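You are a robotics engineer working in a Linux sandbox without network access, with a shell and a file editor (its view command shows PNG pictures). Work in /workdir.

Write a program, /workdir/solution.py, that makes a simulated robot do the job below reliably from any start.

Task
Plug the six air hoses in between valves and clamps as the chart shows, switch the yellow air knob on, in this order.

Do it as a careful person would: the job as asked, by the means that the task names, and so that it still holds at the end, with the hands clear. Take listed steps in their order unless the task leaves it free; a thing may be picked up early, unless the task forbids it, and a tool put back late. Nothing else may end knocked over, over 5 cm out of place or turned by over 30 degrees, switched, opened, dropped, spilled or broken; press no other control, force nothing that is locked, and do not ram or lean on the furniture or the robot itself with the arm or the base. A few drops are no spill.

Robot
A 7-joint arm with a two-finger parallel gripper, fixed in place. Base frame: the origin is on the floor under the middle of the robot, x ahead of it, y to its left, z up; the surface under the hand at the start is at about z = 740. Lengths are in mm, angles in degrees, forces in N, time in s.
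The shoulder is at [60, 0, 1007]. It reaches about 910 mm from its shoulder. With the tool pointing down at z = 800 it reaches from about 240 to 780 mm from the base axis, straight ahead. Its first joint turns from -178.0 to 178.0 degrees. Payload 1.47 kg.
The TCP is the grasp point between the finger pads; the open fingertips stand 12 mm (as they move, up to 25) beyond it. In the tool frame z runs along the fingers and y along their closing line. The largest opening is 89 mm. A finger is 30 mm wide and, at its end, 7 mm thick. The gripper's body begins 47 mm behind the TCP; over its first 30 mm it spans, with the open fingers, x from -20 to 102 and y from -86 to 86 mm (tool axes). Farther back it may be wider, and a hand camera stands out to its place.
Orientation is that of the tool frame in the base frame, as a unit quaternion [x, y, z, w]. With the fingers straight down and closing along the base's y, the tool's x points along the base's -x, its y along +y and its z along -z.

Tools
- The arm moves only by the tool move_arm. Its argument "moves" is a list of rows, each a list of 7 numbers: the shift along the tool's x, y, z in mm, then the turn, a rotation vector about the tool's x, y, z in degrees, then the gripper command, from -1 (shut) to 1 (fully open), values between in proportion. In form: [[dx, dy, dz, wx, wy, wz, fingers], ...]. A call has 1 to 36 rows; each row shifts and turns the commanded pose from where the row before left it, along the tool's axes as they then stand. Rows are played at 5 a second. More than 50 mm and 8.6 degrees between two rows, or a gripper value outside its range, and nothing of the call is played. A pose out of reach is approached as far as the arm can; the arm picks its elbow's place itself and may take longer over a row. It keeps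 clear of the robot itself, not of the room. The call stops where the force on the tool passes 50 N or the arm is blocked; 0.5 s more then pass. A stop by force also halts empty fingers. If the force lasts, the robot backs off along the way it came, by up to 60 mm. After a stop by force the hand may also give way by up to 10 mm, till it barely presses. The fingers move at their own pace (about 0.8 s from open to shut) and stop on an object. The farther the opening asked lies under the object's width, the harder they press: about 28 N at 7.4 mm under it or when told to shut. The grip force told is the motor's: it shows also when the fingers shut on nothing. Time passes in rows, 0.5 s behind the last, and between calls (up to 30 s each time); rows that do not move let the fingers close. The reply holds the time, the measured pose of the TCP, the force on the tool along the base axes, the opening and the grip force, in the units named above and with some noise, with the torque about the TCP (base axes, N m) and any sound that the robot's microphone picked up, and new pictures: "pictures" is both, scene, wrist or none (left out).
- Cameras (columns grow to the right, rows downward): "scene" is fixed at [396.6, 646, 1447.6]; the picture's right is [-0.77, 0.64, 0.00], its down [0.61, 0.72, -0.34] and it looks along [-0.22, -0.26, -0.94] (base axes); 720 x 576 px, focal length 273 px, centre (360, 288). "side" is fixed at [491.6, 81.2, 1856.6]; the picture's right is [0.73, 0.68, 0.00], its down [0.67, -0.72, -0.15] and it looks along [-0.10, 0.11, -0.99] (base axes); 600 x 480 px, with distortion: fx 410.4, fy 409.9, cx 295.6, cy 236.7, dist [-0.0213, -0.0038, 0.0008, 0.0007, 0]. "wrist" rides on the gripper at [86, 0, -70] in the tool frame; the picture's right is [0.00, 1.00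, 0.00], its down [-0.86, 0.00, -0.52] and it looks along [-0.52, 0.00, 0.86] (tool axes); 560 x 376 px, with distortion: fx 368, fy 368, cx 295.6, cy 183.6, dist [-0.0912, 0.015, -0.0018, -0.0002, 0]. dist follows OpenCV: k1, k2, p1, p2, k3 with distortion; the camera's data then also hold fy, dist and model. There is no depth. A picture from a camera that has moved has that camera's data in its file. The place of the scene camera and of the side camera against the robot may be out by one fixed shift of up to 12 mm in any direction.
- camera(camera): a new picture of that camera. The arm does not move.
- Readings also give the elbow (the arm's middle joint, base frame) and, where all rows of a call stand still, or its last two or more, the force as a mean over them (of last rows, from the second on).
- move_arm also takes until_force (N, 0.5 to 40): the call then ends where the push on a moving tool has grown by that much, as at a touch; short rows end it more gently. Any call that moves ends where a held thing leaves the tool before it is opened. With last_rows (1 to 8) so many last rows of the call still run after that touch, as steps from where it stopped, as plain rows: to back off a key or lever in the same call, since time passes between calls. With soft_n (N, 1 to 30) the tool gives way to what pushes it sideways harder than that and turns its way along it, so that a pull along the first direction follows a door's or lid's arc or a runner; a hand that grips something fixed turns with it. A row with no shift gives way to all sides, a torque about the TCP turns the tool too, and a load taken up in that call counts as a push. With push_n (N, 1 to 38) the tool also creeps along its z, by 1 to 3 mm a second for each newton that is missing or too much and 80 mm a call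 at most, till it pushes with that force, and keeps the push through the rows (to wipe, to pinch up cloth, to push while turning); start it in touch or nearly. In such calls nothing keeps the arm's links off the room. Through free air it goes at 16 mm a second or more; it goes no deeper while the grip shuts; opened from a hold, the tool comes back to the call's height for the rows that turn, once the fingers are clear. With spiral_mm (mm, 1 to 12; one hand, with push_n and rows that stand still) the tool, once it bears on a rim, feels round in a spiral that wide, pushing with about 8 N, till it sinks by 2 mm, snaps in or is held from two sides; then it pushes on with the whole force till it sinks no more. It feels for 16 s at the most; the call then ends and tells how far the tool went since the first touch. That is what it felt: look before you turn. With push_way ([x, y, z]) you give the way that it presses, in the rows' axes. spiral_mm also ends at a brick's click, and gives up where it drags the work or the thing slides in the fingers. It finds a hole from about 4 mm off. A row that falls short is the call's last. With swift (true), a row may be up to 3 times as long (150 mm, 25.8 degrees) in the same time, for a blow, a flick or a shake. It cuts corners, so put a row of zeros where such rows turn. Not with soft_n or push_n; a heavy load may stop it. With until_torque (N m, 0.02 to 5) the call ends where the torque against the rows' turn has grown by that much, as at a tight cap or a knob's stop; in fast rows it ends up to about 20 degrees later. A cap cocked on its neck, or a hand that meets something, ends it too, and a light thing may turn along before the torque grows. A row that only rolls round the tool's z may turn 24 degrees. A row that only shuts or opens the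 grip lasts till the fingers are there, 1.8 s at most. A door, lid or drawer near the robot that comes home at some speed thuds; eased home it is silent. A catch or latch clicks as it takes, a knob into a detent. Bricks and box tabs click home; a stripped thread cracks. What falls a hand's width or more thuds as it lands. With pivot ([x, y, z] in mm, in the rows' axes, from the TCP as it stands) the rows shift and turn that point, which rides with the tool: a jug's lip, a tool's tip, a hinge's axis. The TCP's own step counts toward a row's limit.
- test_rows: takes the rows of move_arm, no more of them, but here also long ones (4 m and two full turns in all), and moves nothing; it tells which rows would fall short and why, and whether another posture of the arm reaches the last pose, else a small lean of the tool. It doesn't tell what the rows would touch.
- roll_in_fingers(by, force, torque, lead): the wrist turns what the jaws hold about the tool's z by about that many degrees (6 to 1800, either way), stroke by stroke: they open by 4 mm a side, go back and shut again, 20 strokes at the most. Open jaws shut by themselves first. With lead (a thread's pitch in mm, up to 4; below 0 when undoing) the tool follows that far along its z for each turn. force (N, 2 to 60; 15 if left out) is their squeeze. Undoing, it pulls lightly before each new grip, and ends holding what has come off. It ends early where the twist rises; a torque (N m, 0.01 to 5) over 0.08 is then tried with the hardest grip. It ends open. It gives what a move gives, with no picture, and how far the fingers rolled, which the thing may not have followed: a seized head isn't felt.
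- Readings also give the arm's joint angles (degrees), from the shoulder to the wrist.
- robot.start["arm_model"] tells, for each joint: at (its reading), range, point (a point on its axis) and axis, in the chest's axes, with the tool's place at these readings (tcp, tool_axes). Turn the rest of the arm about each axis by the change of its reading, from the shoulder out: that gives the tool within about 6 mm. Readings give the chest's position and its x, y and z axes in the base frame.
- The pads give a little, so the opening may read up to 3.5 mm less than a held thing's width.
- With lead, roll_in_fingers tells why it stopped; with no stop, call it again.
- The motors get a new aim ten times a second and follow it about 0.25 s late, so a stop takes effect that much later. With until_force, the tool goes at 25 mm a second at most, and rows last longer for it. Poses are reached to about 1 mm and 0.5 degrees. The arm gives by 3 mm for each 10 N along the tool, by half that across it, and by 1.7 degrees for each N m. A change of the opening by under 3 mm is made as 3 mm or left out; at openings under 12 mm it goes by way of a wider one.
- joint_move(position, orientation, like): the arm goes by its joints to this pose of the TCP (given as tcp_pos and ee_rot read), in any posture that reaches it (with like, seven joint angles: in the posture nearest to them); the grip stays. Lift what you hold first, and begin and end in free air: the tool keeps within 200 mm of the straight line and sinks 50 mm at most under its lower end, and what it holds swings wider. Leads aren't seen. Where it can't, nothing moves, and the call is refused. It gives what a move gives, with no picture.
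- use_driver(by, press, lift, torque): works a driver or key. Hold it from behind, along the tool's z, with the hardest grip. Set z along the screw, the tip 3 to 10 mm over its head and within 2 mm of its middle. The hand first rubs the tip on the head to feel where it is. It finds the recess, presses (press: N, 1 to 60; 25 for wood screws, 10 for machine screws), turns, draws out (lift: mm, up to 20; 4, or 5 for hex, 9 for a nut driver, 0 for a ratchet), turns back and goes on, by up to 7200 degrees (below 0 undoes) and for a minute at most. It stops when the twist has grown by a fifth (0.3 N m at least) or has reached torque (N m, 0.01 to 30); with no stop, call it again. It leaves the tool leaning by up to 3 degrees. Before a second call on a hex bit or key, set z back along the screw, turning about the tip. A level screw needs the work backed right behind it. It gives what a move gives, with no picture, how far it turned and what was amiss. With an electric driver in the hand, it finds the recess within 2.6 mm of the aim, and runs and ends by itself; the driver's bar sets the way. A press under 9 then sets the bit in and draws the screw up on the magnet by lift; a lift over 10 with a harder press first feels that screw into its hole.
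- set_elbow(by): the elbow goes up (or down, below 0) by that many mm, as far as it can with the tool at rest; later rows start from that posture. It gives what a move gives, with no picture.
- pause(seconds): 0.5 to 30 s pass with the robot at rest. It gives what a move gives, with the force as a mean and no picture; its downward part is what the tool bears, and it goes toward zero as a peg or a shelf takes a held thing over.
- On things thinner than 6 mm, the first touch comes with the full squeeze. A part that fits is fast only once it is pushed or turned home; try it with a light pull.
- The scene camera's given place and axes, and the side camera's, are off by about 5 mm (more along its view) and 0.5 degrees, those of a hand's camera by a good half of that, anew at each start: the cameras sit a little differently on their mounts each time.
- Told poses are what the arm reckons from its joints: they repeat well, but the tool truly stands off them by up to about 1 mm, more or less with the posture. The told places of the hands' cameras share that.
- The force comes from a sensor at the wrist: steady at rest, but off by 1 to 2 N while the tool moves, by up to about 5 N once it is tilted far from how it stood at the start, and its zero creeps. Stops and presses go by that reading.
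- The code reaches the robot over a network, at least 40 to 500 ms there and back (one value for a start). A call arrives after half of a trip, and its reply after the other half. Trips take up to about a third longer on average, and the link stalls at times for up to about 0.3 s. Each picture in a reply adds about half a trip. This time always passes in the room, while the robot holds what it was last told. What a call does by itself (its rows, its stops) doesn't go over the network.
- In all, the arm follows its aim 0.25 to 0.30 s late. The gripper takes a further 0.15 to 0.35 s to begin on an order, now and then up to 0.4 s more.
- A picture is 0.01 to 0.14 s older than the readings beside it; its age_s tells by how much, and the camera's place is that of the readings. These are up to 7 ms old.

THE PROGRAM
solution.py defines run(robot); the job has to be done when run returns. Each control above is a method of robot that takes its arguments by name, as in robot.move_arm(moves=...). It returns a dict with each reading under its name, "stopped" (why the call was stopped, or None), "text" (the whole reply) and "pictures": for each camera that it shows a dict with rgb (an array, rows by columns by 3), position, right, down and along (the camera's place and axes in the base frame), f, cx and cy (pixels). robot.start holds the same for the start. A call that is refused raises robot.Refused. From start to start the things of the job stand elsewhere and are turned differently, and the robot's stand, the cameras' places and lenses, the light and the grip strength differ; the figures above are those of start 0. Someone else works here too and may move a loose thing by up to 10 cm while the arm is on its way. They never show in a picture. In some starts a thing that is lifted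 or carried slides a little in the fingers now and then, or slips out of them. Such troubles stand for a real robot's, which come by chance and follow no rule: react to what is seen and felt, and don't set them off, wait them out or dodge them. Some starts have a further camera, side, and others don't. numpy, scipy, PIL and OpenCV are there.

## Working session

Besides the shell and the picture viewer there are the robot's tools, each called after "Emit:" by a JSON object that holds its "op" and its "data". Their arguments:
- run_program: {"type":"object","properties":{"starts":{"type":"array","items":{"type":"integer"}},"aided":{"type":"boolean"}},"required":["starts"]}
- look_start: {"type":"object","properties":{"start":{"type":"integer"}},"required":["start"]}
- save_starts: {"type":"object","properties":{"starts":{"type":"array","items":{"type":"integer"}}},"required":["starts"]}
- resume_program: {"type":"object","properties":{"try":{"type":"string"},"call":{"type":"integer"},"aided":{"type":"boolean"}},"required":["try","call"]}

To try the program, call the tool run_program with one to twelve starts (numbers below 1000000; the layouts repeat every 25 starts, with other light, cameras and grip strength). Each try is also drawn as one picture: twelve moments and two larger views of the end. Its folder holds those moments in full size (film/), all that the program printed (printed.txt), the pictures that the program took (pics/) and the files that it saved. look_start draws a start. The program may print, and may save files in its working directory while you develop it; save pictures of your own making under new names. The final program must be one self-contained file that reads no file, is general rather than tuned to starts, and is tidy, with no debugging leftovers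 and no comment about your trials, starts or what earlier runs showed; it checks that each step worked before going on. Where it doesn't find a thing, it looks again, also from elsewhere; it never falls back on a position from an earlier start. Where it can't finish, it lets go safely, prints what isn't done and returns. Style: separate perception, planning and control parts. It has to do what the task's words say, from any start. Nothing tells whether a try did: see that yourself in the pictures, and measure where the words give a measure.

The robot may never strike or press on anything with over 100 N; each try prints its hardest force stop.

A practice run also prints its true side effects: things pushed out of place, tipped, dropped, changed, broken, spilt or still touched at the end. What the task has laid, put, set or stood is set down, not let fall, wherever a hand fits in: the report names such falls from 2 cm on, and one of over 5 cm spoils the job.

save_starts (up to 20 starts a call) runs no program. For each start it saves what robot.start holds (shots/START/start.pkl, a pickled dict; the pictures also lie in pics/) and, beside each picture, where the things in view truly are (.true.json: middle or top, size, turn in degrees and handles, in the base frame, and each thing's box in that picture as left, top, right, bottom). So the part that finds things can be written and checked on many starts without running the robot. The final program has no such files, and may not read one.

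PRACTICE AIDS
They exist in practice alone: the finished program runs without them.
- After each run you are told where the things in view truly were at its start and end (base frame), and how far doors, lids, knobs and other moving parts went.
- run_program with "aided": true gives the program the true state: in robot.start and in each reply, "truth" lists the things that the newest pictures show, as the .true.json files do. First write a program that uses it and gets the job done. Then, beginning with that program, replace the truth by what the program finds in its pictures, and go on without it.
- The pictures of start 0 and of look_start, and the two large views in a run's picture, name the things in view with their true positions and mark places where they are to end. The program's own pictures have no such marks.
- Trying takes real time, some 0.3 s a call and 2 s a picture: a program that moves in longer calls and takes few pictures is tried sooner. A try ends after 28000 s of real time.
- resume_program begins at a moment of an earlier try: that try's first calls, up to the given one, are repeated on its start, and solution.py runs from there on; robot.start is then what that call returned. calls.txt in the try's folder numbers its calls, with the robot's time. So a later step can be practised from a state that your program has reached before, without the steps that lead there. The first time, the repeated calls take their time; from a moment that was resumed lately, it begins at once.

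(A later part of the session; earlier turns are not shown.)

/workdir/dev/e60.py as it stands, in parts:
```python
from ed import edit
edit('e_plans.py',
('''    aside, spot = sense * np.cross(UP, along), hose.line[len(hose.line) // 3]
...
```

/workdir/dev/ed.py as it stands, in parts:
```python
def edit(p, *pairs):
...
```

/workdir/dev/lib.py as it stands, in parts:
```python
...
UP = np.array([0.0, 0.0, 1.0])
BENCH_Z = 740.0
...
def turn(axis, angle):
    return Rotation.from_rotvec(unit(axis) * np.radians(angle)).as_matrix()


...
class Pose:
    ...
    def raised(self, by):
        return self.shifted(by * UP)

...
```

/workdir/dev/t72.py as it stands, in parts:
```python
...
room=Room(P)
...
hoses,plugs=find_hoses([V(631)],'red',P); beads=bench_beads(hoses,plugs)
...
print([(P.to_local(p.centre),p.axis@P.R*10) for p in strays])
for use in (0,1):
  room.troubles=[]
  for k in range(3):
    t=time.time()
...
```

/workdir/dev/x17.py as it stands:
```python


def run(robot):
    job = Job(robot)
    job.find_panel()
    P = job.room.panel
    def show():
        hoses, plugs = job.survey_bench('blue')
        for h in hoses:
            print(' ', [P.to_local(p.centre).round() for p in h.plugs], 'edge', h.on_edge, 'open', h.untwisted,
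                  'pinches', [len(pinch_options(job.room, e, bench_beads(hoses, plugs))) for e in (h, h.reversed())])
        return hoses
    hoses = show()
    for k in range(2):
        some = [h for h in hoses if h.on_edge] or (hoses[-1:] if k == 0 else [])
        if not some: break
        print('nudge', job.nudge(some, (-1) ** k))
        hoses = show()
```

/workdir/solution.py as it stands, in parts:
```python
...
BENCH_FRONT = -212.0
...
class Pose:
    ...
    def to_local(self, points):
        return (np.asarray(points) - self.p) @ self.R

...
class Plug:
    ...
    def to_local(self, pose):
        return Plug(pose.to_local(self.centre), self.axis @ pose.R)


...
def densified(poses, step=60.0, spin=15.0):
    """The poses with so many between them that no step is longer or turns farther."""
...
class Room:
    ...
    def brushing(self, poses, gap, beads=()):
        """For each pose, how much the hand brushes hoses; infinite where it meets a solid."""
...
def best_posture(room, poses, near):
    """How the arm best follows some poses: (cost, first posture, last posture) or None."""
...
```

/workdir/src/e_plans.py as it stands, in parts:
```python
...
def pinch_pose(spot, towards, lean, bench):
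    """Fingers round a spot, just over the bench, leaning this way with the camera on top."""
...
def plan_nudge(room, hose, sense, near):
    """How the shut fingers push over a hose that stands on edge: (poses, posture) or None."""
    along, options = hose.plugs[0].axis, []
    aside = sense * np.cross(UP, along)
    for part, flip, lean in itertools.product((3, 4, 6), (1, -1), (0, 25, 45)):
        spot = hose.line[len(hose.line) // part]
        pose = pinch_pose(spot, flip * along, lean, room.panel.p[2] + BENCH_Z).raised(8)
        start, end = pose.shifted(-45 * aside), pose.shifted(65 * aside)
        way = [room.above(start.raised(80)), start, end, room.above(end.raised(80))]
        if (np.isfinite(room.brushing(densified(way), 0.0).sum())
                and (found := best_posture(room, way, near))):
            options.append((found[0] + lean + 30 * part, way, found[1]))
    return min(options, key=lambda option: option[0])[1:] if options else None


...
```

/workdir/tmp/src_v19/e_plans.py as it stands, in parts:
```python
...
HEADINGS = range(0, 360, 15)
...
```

Emit:
{"op": "run_program", "data": {"starts": [8,33,58], "aided": true}}

```text
start 8: the program ran to its end; ended at 25 s after 14 calls; force stops 0; side effects: none; picture: runs/049_start8/film.png
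truly, at the start (base frame, mm): blue air hose middle [3.0, 573.0, 744.0]; blue hose plug middle [46.0, 466.0, 748.0], turned -90.0 degrees; blue hose plug middle [89.0, 495.0, 748.0], turned -11.0 degrees; blue air hose middle [114.0, 672.0, 746.0]; blue hose plug middle [105.0, 555.0, 748.0], turned 5.0 degrees; blue hose plug middle [157.0, 565.0, 749.0], turned 17.0 degrees; blue air hose middle [146.0, 687.0, 765.0]; blue hose plug middle [243.0, 633.0, 749.0], turned -121.0 degrees; blue hose plug middle [250.0, 652.0, 747.0], turned -112.0 degrees; red air hose middle [522.0, -29.0, 744.0]; red hose plug middle [432.0, 44.0, 748.0], turned -6.0 degrees; red hose plug middle [473.0, 76.0, 748.0], turned -93.0 degrees; red air hose middle [582.0, 98.0, 744.0]; red hose plug middle [515.0, 192.0, 748.0], turned -21.0 degrees; red hose plug middle [562.0, 212.0, 748.0], turned -108.0 degrees; red air hose middle [691.0, 188.0, 744.0]
truly, at the end (base frame, mm): blue air hose middle [3.0, 573.0, 744.0]; blue hose plug middle [46.0, 466.0, 748.0], turned -90.0 degrees; blue hose plug middle [89.0, 495.0, 748.0], turned -11.0 degrees; blue air hose middle [114.0, 672.0, 746.0]; blue hose plug middle [105.0, 555.0, 748.0], turned 5.0 degrees; blue hose plug middle [157.0, 565.0, 749.0], turned 17.0 degrees; blue air hose middle [146.0, 687.0, 765.0]; blue hose plug middle [243.0, 633.0, 749.0], turned -121.0 degrees; blue hose plug middle [250.0, 652.0, 747.0], turned -112.0 degrees; red air hose middle [522.0, -29.0, 744.0]; red hose plug middle [432.0, 44.0, 748.0], turned -6.0 degrees; red hose plug middle [473.0, 76.0, 748.0], turned -93.0 degrees; red air hose middle [582.0, 98.0, 744.0]; red hose plug middle [515.0, 192.0, 748.0], turned -21.0 degrees;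 red hose plug middle [562.0, 212.0, 748.0], turned -108.0 degrees; red air hose middle [691.0, 188.0, 744.0]
  [array([-50., 319., 748.]), array([ -5., 289., 748.])] edge False open True pinches [149, 119]
  [array([-102.,  287.,  748.]), array([-154.,  296.,  748.])] edge False open True pinches [149, 148]
  [array([123., 286., 748.]), array([104., 275., 748.])] edge True open False pinches [0, 0]
nudge False
  [array([-102.,  288.,  748.]), array([-153.,  297.,  748.])] edge False open True pinches [148, 149]
  [array([121., 284., 748.]), array([104., 274., 748.])] edge True open False pinches [0, 0]
  [array([ -6., 290., 748.]), array([-49., 319., 748.])] edge False open True pinches [119, 148]
nudge False
  [array([-153.,  296.,  748.]), array([-102.,  288.,  748.])] edge False open True pinches [149, 148]
  [array([-49., 319., 748.]), array([ -6., 290., 748.])] edge False open True pinches [149, 119]
  [array([121., 284., 748.]), array([102., 273., 748.])] edge True open False pinches [0, 0]

start 33: the program ran to its end; ended at 30 s after 14 calls; force stops 0; side effects: none; picture: runs/049_start33/film.png
truly, at the start (base frame, mm): blue air hose middle [3.0, 573.0, 744.0]; blue hose plug middle [46.0, 466.0, 748.0], turned -90.0 degrees; blue hose plug middle [89.0, 495.0, 748.0], turned -11.0 degrees; blue air hose middle [114.0, 672.0, 746.0]; blue hose plug middle [105.0, 555.0, 748.0], turned 5.0 degrees; blue hose plug middle [157.0, 565.0, 749.0], turned 17.0 degrees; blue air hose middle [146.0, 687.0, 765.0]; blue hose plug middle [243.0, 633.0, 749.0], turned -121.0 degrees; blue hose plug middle [250.0, 652.0, 747.0], turned -112.0 degrees; red air hose middle [522.0, -29.0, 744.0]; red hose plug middle [432.0, 44.0, 748.0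], turned -6.0 degrees; red hose plug middle [473.0, 76.0, 748.0], turned -93.0 degrees; red air hose middle [582.0, 98.0, 744.0]; red hose plug middle [515.0, 192.0, 748.0], turned -21.0 degrees; red hose plug middle [562.0, 212.0, 748.0], turned -108.0 degrees; red air hose middle [691.0, 188.0, 744.0]
truly, at the end (base frame, mm): blue air hose middle [3.0, 573.0, 744.0]; blue hose plug middle [46.0, 466.0, 748.0], turned -90.0 degrees; blue hose plug middle [89.0, 495.0, 748.0], turned -11.0 degrees; blue air hose middle [114.0, 672.0, 746.0]; blue hose plug middle [105.0, 555.0, 748.0], turned 5.0 degrees; blue hose plug middle [157.0, 565.0, 749.0], turned 17.0 degrees; blue air hose middle [146.0, 687.0, 765.0]; blue hose plug middle [243.0, 633.0, 749.0], turned -121.0 degrees; blue hose plug middle [250.0, 652.0, 747.0], turned -112.0 degrees; red air hose middle [522.0, -29.0, 744.0]; red hose plug middle [432.0, 44.0, 748.0], turned -6.0 degrees; red hose plug middle [473.0, 76.0, 748.0], turned -93.0 degrees; red air hose middle [582.0, 98.0, 744.0]; red hose plug middle [515.0, 192.0, 748.0], turned -21.0 degrees; red hose plug middle [562.0, 212.0, 748.0], turned -108.0 degrees; red air hose middle [691.0, 188.0, 744.0]
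  [array([-155.,  295.,  748.]), array([-104.,  288.,  748.])] edge False open True pinches [149, 149]
  [array([-49., 318., 748.]), array([ -8., 288., 748.])] edge False open True pinches [149, 123]
  [array([120., 284., 748.]), array([104., 275., 748.])] edge True open False pinches [0, 0]
nudge False
  [array([-155.,  295.,  748.]), array([-104.,  288.,  748.])] edge False open True pinches [149, 149]
  [array([122., 286., 748.]), array([104., 275., 748.])] edge True open False pinches [0, 0]
  [array([-49., 318., 748.]), array([ -6., 288., 748.])] edge False open True pinches [149, 118]
nudge False
  [array([-155.,  295.,  748.]), array([-103.,  288.,  748.])] edge False open True pinches [149, 149]
  [array([122., 286., 748.]), array([104., 275., 748.])] edge True open False pinches [0, 0]
  [array([-50., 317., 748.]), array([ -6., 288., 748.])] edge False open True pinches [149, 119]

start 58: the program ran to its end; ended at 22 s after 14 calls; force stops 0; side effects: none; picture: runs/049_start58/film.png
truly, at the start (base frame, mm): blue air hose middle [3.0, 573.0, 744.0]; blue hose plug middle [46.0, 466.0, 748.0], turned -90.0 degrees; blue hose plug middle [89.0, 495.0, 748.0], turned -11.0 degrees; blue air hose middle [114.0, 672.0, 746.0]; blue hose plug middle [105.0, 555.0, 748.0], turned 5.0 degrees; blue hose plug middle [157.0, 565.0, 749.0], turned 17.0 degrees; blue air hose middle [146.0, 687.0, 765.0]; blue hose plug middle [243.0, 633.0, 749.0], turned -121.0 degrees; blue hose plug middle [250.0, 652.0, 747.0], turned -112.0 degrees; red air hose middle [522.0, -29.0, 744.0]; red hose plug middle [432.0, 44.0, 748.0], turned -6.0 degrees; red hose plug middle [473.0, 76.0, 748.0], turned -93.0 degrees; red air hose middle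 [582.0, 98.0, 744.0]; red hose plug middle [515.0, 192.0, 748.0], turned -21.0 degrees; red hose plug middle [562.0, 212.0, 748.0], turned -108.0 degrees; red air hose middle [691.0, 188.0, 744.0]
truly, at the end (base frame, mm): blue air hose middle [3.0, 573.0, 744.0]; blue hose plug middle [46.0, 466.0, 748.0], turned -90.0 degrees; blue hose plug middle [89.0, 495.0, 748.0], turned -11.0 degrees; blue air hose middle [114.0, 672.0, 746.0]; blue hose plug middle [105.0, 555.0, 748.0], turned 5.0 degrees; blue hose plug middle [157.0, 565.0, 749.0], turned 17.0 degrees; blue air hose middle [146.0, 687.0, 765.0]; blue hose plug middle [243.0, 633.0, 749.0], turned -121.0 degrees; blue hose plug middle [250.0, 652.0, 747.0], turned -112.0 degrees; red air hose middle [522.0, -29.0, 744.0]; red hose plug middle [432.0, 44.0, 748.0], turned -6.0 degrees; red hose plug middle [473.0, 76.0, 748.0], turned -93.0 degrees; red air hose middle [582.0, 98.0, 744.0]; red hose plug middle [515.0, 192.0, 748.0], turned -21.0 degrees; red hose plug middle [562.0, 212.0, 748.0], turned -108.0 degrees; red air hose middle [691.0, 188.0, 744.0]
  [array([-153.,  296.,  748.]), array([-102.,  287.,  748.])] edge False open True pinches [149, 149]
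  [array([-46., 318., 748.]), array([ -5., 289., 748.])] edge False open True pinches [148, 120]
  [array([122., 285., 748.]), array([104., 274., 748.])] edge True open False pinches [0, 0]
nudge False
  [array([-47., 318., 748.]), array([ -5., 289., 748.])] edge False open True pinches [148, 118]
  [array([-153.,  295.,  748.]), array([-101.,  287.,  748.])] edge False open True pinches [148, 148]
  [array([122., 283., 748.]), array([104., 275., 748.])] edge True open False pinches [0, 0]
nudge False
  [array([-153.,  296.,  748.]), array([-102.,  286.,  748.])] edge False open True pinches [149, 148]
  [array([-46., 318., 748.]), array([ -5., 289., 748.])] edge False open True pinches [148, 120]
  [array([122., 284., 748.]), array([104., 274., 748.])] edge True open False pinches [0, 0]
```

```bash
cd /workdir/dev; grep -n "def plan_nudge" -A16 ../src/e_plans.py; cat > e61.py <<'E'
from ed import edit
edit('e_plans.py',
('''    for part, flip, lean in itertools.product((3, 4, 6), (1, -1), (0, 25, 45)):
        spot = hose.line[len(hose.line) // part]
        pose = pinch_pose(spot, flip * along, lean, room.panel.p[2] + BENCH_Z).raised(8)
''','''    for part, angle, lean in itertools.product((3, 5), HEADINGS[::3], (0, 25, 40)):
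        pose = pinch_pose(hose.line[len(hose.line) // part], turn(UP, angle) @ along, lean,
                          room.panel.p[2] + BENCH_Z).raised(8)
'''),
('''            options.append((found[0] + lean + 30 * part, way, found[1]))
''','''            options.append((found[0] + lean + 30 * part + 20 * (angle % 180 > 0), way, found[1]))
'''))
E
python3 e61.py; ./mk.sh x17.py
```

```text
257:def plan_nudge(room, hose, sense, near):
258-    """How the shut fingers push over a hose that stands on edge: (poses, posture) or None."""
259-    along, options = hose.plugs[0].axis, []
260-    aside = sense * np.cross(UP, along)
261-    for part, flip, lean in itertools.product((3, 4, 6), (1, -1), (0, 25, 45)):
262-        spot = hose.line[len(hose.line) // part]
263-        pose = pinch_pose(spot, flip * along, lean, room.panel.p[2] + BENCH_Z).raised(8)
264-        start, end = pose.shifted(-45 * aside), pose.shifted(65 * aside)
265-        way = [room.above(start.raised(80)), start, end, room.above(end.raised(80))]
266-        if (np.isfinite(room.brushing(densified(way), 0.0).sum())
267-                and (found := best_posture(room, way, near))):
268-            options.append((found[0] + lean + 30 * part, way, found[1]))
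269-    return min(options, key=lambda option: option[0])[1:] if options else None
270-
271-
272-def bench_beads(hoses, plugs):
273-    return np.vstack([np.empty((0, 4))] + [hose_beads(hose.line) for hose in hoses]
```

Emit:
{"op": "run_program", "data": {"starts": [8,33], "aided": true}}

```text
start 8: the program ran to its end; ended at 37 s after 18 calls; force stops 0; side effects: none; picture: runs/050_start8/film.png
truly, at the start (base frame, mm): blue air hose middle [3.0, 573.0, 744.0]; blue hose plug middle [46.0, 466.0, 748.0], turned -90.0 degrees; blue hose plug middle [89.0, 495.0, 748.0], turned -11.0 degrees; blue air hose middle [114.0, 672.0, 746.0]; blue hose plug middle [105.0, 555.0, 748.0], turned 5.0 degrees; blue hose plug middle [157.0, 565.0, 749.0], turned 17.0 degrees; blue air hose middle [146.0, 687.0, 765.0]; blue hose plug middle [243.0, 633.0, 749.0], turned -121.0 degrees; blue hose plug middle [250.0, 652.0, 747.0], turned -112.0 degrees; red air hose middle [522.0, -29.0, 744.0]; red hose plug middle [432.0, 44.0, 748.0], turned -6.0 degrees; red hose plug middle [473.0, 76.0, 748.0], turned -93.0 degrees; red air hose middle [582.0, 98.0, 744.0]; red hose plug middle [515.0, 192.0, 748.0], turned -21.0 degrees; red hose plug middle [562.0, 212.0, 748.0], turned -108.0 degrees; red air hose middle [691.0, 188.0, 744.0]
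truly, at the end (base frame, mm): blue air hose middle [3.0, 573.0, 744.0]; blue hose plug middle [46.0, 466.0, 748.0], turned -90.0 degrees; blue hose plug middle [89.0, 495.0, 748.0], turned -11.0 degrees; blue air hose middle [123.0, 701.0, 746.0]; blue hose plug middle [109.0, 583.0, 748.0], turned 2.0 degrees; blue hose plug middle [159.0, 594.0, 748.0], turned 10.0 degrees; blue air hose middle [162.0, 721.0, 748.0]; blue hose plug middle [238.0, 638.0, 748.0], turned -142.0 degrees; blue hose plug middle [250.0, 657.0, 749.0], turned -162.0 degrees; red air hose middle [522.0, -29.0, 744.0]; red hose plug middle [432.0, 44.0, 748.0], turned -6.0 degrees; red hose plug middle [473.0, 76.0, 748.0], turned -93.0 degrees; red air hose middle [582.0, 98.0, 744.0]; red hose plug middle [515.0, 192.0, 748.0], turned -21.0 degrees; red hose plug middle [562.0, 212.0, 748.0], turned -108.0 degrees; red air hose middle [691.0, 188.0, 744.0]
  [array([-50., 319., 748.]), array([ -6., 289., 748.])] edge False open True pinches [149, 119]
  [array([-153.,  296.,  748.]), array([-102.,  286.,  748.])] edge False open True pinches [149, 148]
  [array([123., 286., 748.]), array([103., 275., 748.])] edge True open False pinches [0, 0]
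nudge True
  [array([-156.,  297.,  748.]), array([-103.,  287.,  748.])] edge False open True pinches [149, 149]
  [array([127., 289., 748.]), array([104., 284., 748.])] edge False open False pinches [43, 49]
  [array([-26., 336., 748.]), array([ 16., 308., 748.])] edge False open True pinches [145, 108]

start 33: the program ran to its end; ended at 42 s after 18 calls; force stops 0; side effects: none; picture: runs/050_start33/film.png
truly, at the start (base frame, mm): blue air hose middle [3.0, 573.0, 744.0]; blue hose plug middle [46.0, 466.0, 748.0], turned -90.0 degrees; blue hose plug middle [89.0, 495.0, 748.0], turned -11.0 degrees; blue air hose middle [114.0, 672.0, 746.0]; blue hose plug middle [105.0, 555.0, 748.0], turned 5.0 degrees; blue hose plug middle [157.0, 565.0, 749.0], turned 17.0 degrees; blue air hose middle [146.0, 687.0, 765.0]; blue hose plug middle [243.0, 633.0, 749.0], turned -121.0 degrees; blue hose plug middle [250.0, 652.0, 747.0], turned -112.0 degrees; red air hose middle [522.0, -29.0, 744.0]; red hose plug middle [432.0, 44.0, 748.0], turned -6.0 degrees; red hose plug middle [473.0, 76.0, 748.0], turned -93.0 degrees; red air hose middle [582.0, 98.0, 744.0]; red hose plug middle [515.0, 192.0, 748.0], turned -21.0 degrees; red hose plug middle [562.0, 212.0, 748.0], turned -108.0 degrees; red air hose middle [691.0, 188.0, 744.0]
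truly, at the end (base frame, mm): blue air hose middle [3.0, 573.0, 744.0]; blue hose plug middle [46.0, 466.0, 748.0], turned -90.0 degrees; blue hose plug middle [89.0, 495.0, 748.0], turned -11.0 degrees; blue air hose middle [125.0, 698.0, 746.0]; blue hose plug middle [107.0, 579.0, 748.0], turned -14.0 degrees; blue hose plug middle [163.0, 592.0, 749.0], turned 22.0 degrees; blue air hose middle [163.0, 719.0, 749.0]; blue hose plug middle [238.0, 637.0, 748.0], turned -141.0 degrees; blue hose plug middle [251.0, 657.0, 750.0], turned -155.0 degrees; red air hose middle [522.0, -29.0, 744.0]; red hose plug middle [432.0, 44.0, 748.0], turned -6.0 degrees; red hose plug middle [473.0, 76.0, 748.0], turned -93.0 degrees; red air hose middle [582.0, 98.0, 744.0]; red hose plug middle [515.0, 192.0, 748.0], turned -21.0 degrees; red hose plug middle [562.0, 212.0, 748.0], turned -108.0 degrees; red air hose middle [691.0, 188.0, 744.0]
  [array([-155.,  296.,  748.]), array([-104.,  287.,  748.])] edge False open True pinches [148, 149]
  [array([ -8., 289., 748.]), array([-52., 318., 748.])] edge False open True pinches [120, 149]
  [array([120., 284., 748.]), array([103., 274., 748.])] edge True open False pinches [0, 0]
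nudge True
  [array([-154.,  296.,  748.]), array([-106.,  287.,  748.])] edge False open True pinches [149, 149]
  [array([-32., 332., 748.]), array([ 15., 303., 748.])] edge False open True pinches [145, 107]
  [array([125., 289., 748.]), array([102., 282., 748.])] edge False open False pinches [37, 45]
```

```bash
cd /workdir/dev; cat > e62.py <<'E'
from ed import edit
edit('e_plans.py',
('''    """How the shut fingers push over a hose that stands on edge: (poses, posture) or None."""
    along, options = hose.plugs[0].axis, []
''','''    """How the shut fingers push a hose over, but not off the bench: (poses, posture) or None."""
    along, options = hose.plugs[0].axis, []
'''),
('''        if (np.isfinite(room.brushing(densified(way), 0.0).sum())
                and (found := best_posture(room, way, near))):
            options.append((found[0] + lean + 30''','''        before, after = room.panel.to_local([start.p, end.p])[:, 0]
        if (after > min(before, BENCH_FRONT + 70)
                and np.isfinite(room.brushing(densified(way), 0.0).sum())
                and (found := best_posture(room, way, near))):
            options.append((found[0] + lean + 30'''))
E
python3 e62.py; ./mk.sh; awk 'length>100' ../solution.py; python3 unused.py; grep -n "^BENCH_FRONT\|BENCH_FRONT =" ../solution.py; sed -i 's/^for use in (0,1):/for use in (1,):/; s/for k in range(3):/for k in range(1):/' t72.py; python3 t72.py; diff ../solution_047.py.bak ../solution.py
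```

```text
once: ['run']
no doc: ['run', '__init__', '__init__', '__init__', '__init__']
48:BENCH_FRONT = -212.0
pinch [0, 0]
nudge 1 [array([  -6.3, -384.3,  854. ]), array([  -6.3, -384.3,  774. ]), array([-109.6, -346.7,  774. ]), array([-109.6, -346.7,  854. ])]
nudge -1 [array([ -90.8, -353.5,  854. ]), array([ -90.8, -353.5,  774. ]), array([  12.5, -391.2,  774. ]), array([  12.5, -391.2,  854. ])]
[(array([ -27.1, -221.2,  750.1]), array([ 1.1,  9.4, -3.1])), (array([  -4. , -226.2,  745.8]), array([3.2, 9.1, 2.6])), (array([ -21.7, -223.4,  765.9]), array([3.1, 9.2, 2.5]))]
1 [ -24.5 -238.2  781.5] [ 0.   3.4 -9.4] 14.4 inf 4.6
1462c1462
< def stray_options(room, plug):
---
> def stray_options(room, plug, others):
1464c1464
<     hose, options = stub_hose(plug), []
---
>     hose, beads, options = stub_hose(plug), bench_beads([], others), []
1474c1474,1475
<             brushed = room.brushing([pose.raised(1.5), backed_off(pose, 30)], take.opening).max()
---
>             brushed = max(room.brushing([pose.raised(1.5), backed_off(pose, 30)], take.opening,
>                                         beads))
1546a1548
>     options = [(cost + room.trouble_cost(take.pose), take, stiff) for cost, take, stiff in options]
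1564c1566
<     """How the shut fingers push over a hose that stands on edge: (poses, posture) or None."""
---
>     """How the shut fingers push a hose over, but not off the bench: (poses, posture) or None."""
1566,1568c1568,1571
<     aside, spot = sense * np.cross(UP, along), hose.line[len(hose.line) // 3]
<     for flip, lean in itertools.product((1, -1), (0, 25)):
<         pose = pinch_pose(spot, flip * along, lean, room.panel.p[2] + BENCH_Z).raised(8)
---
>     aside = sense * np.cross(UP, along)
>     for part, angle, lean in itertools.product((3, 5), HEADINGS[::3], (0, 25, 40)):
>         pose = pinch_pose(hose.line[len(hose.line) // part], turn(UP, angle) @ along, lean,
>                           room.panel.p[2] + BENCH_Z).raised(8)
1571c1574,1576
<         if (np.isfinite(room.brushing(densified(way), 0.0).sum())
---
>         before, after = room.panel.to_local([start.p, end.p])[:, 0]
>         if (after > min(before, BENCH_FRONT + 70)
>                 and np.isfinite(room.brushing(densified(way), 0.0).sum())
1573c1578
<             options.append((found[0] + lean, way, found[1]))
---
>             options.append((found[0] + lean + 30 * part + 20 * (angle % 180 > 0), way, found[1]))
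2105a2111
> MOST_MISSES = 3
2116c2122
<         self.last_seen, self.laid, self.missed = {}, [], []
---
>         self.last_seen, self.laid, self.missed, self.misses_in_row = {}, [], [], 0
2244c2250,2251
<                    for stray in strays[:4] for cost, take, plug in stray_options(self.room, stray)]
---
>                    for stray in strays[:4] for cost, take, plug in stray_options(
>                        self.room, stray, [other for other in strays if other is not stray])]
2267a2275
>             self.misses_in_row += 1
2269c2277
<         held = plug.to_local(arm.pose)
---
>         held, self.misses_in_row = plug.to_local(arm.pose), 0
2303,2304c2311,2312
<     def nudge(self, colour, hoses, sense):
<         """Push a hose aside, where the fingers fit round none."""
---
>     def nudge(self, hoses, sense):
>         """Push one of some hoses over or aside, so that it lies otherwise; tell if one was."""
2307a2316
>                 self.misses_in_row = 0
2313,2314c2322,2323
<                 return
<         raise Setback(f"no {colour} hose " + ("can be taken" if hoses else "was found"))
---
>                 return True
>         return False
2325c2334,2336
<             beads = bench_beads(hoses, plugs)
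---
>             beads, sense = bench_beads(hoses, plugs), (-1) ** moved
>             if self.misses_in_row >= MOST_MISSES and self.nudge(hoses, sense):
>                 continue
2336a2348,2349
>             if not hoses:
>                 raise Setback(f"no {colour} hose was found")
2341,2343c2354,2358
<             if not (self.fetch(colour, options, hoses, plugs) or hoses and self.fetch_stray(
<                     colour, self.find_strays(colour, []), hoses, plugs)):
<                 self.nudge(colour, hoses, (-1) ** moved)
---
>             on_edge = [hose for hose in hoses if hose.on_edge and moved < 4]
>             if not (self.fetch(colour, options, hoses, plugs) or self.nudge(on_edge, sense)
>                     or self.fetch_stray(colour, self.find_strays(colour, []), hoses, plugs)
>                     or self.nudge(hoses, sense)):
>                 raise Setback(f"no {colour} hose can be taken")
```

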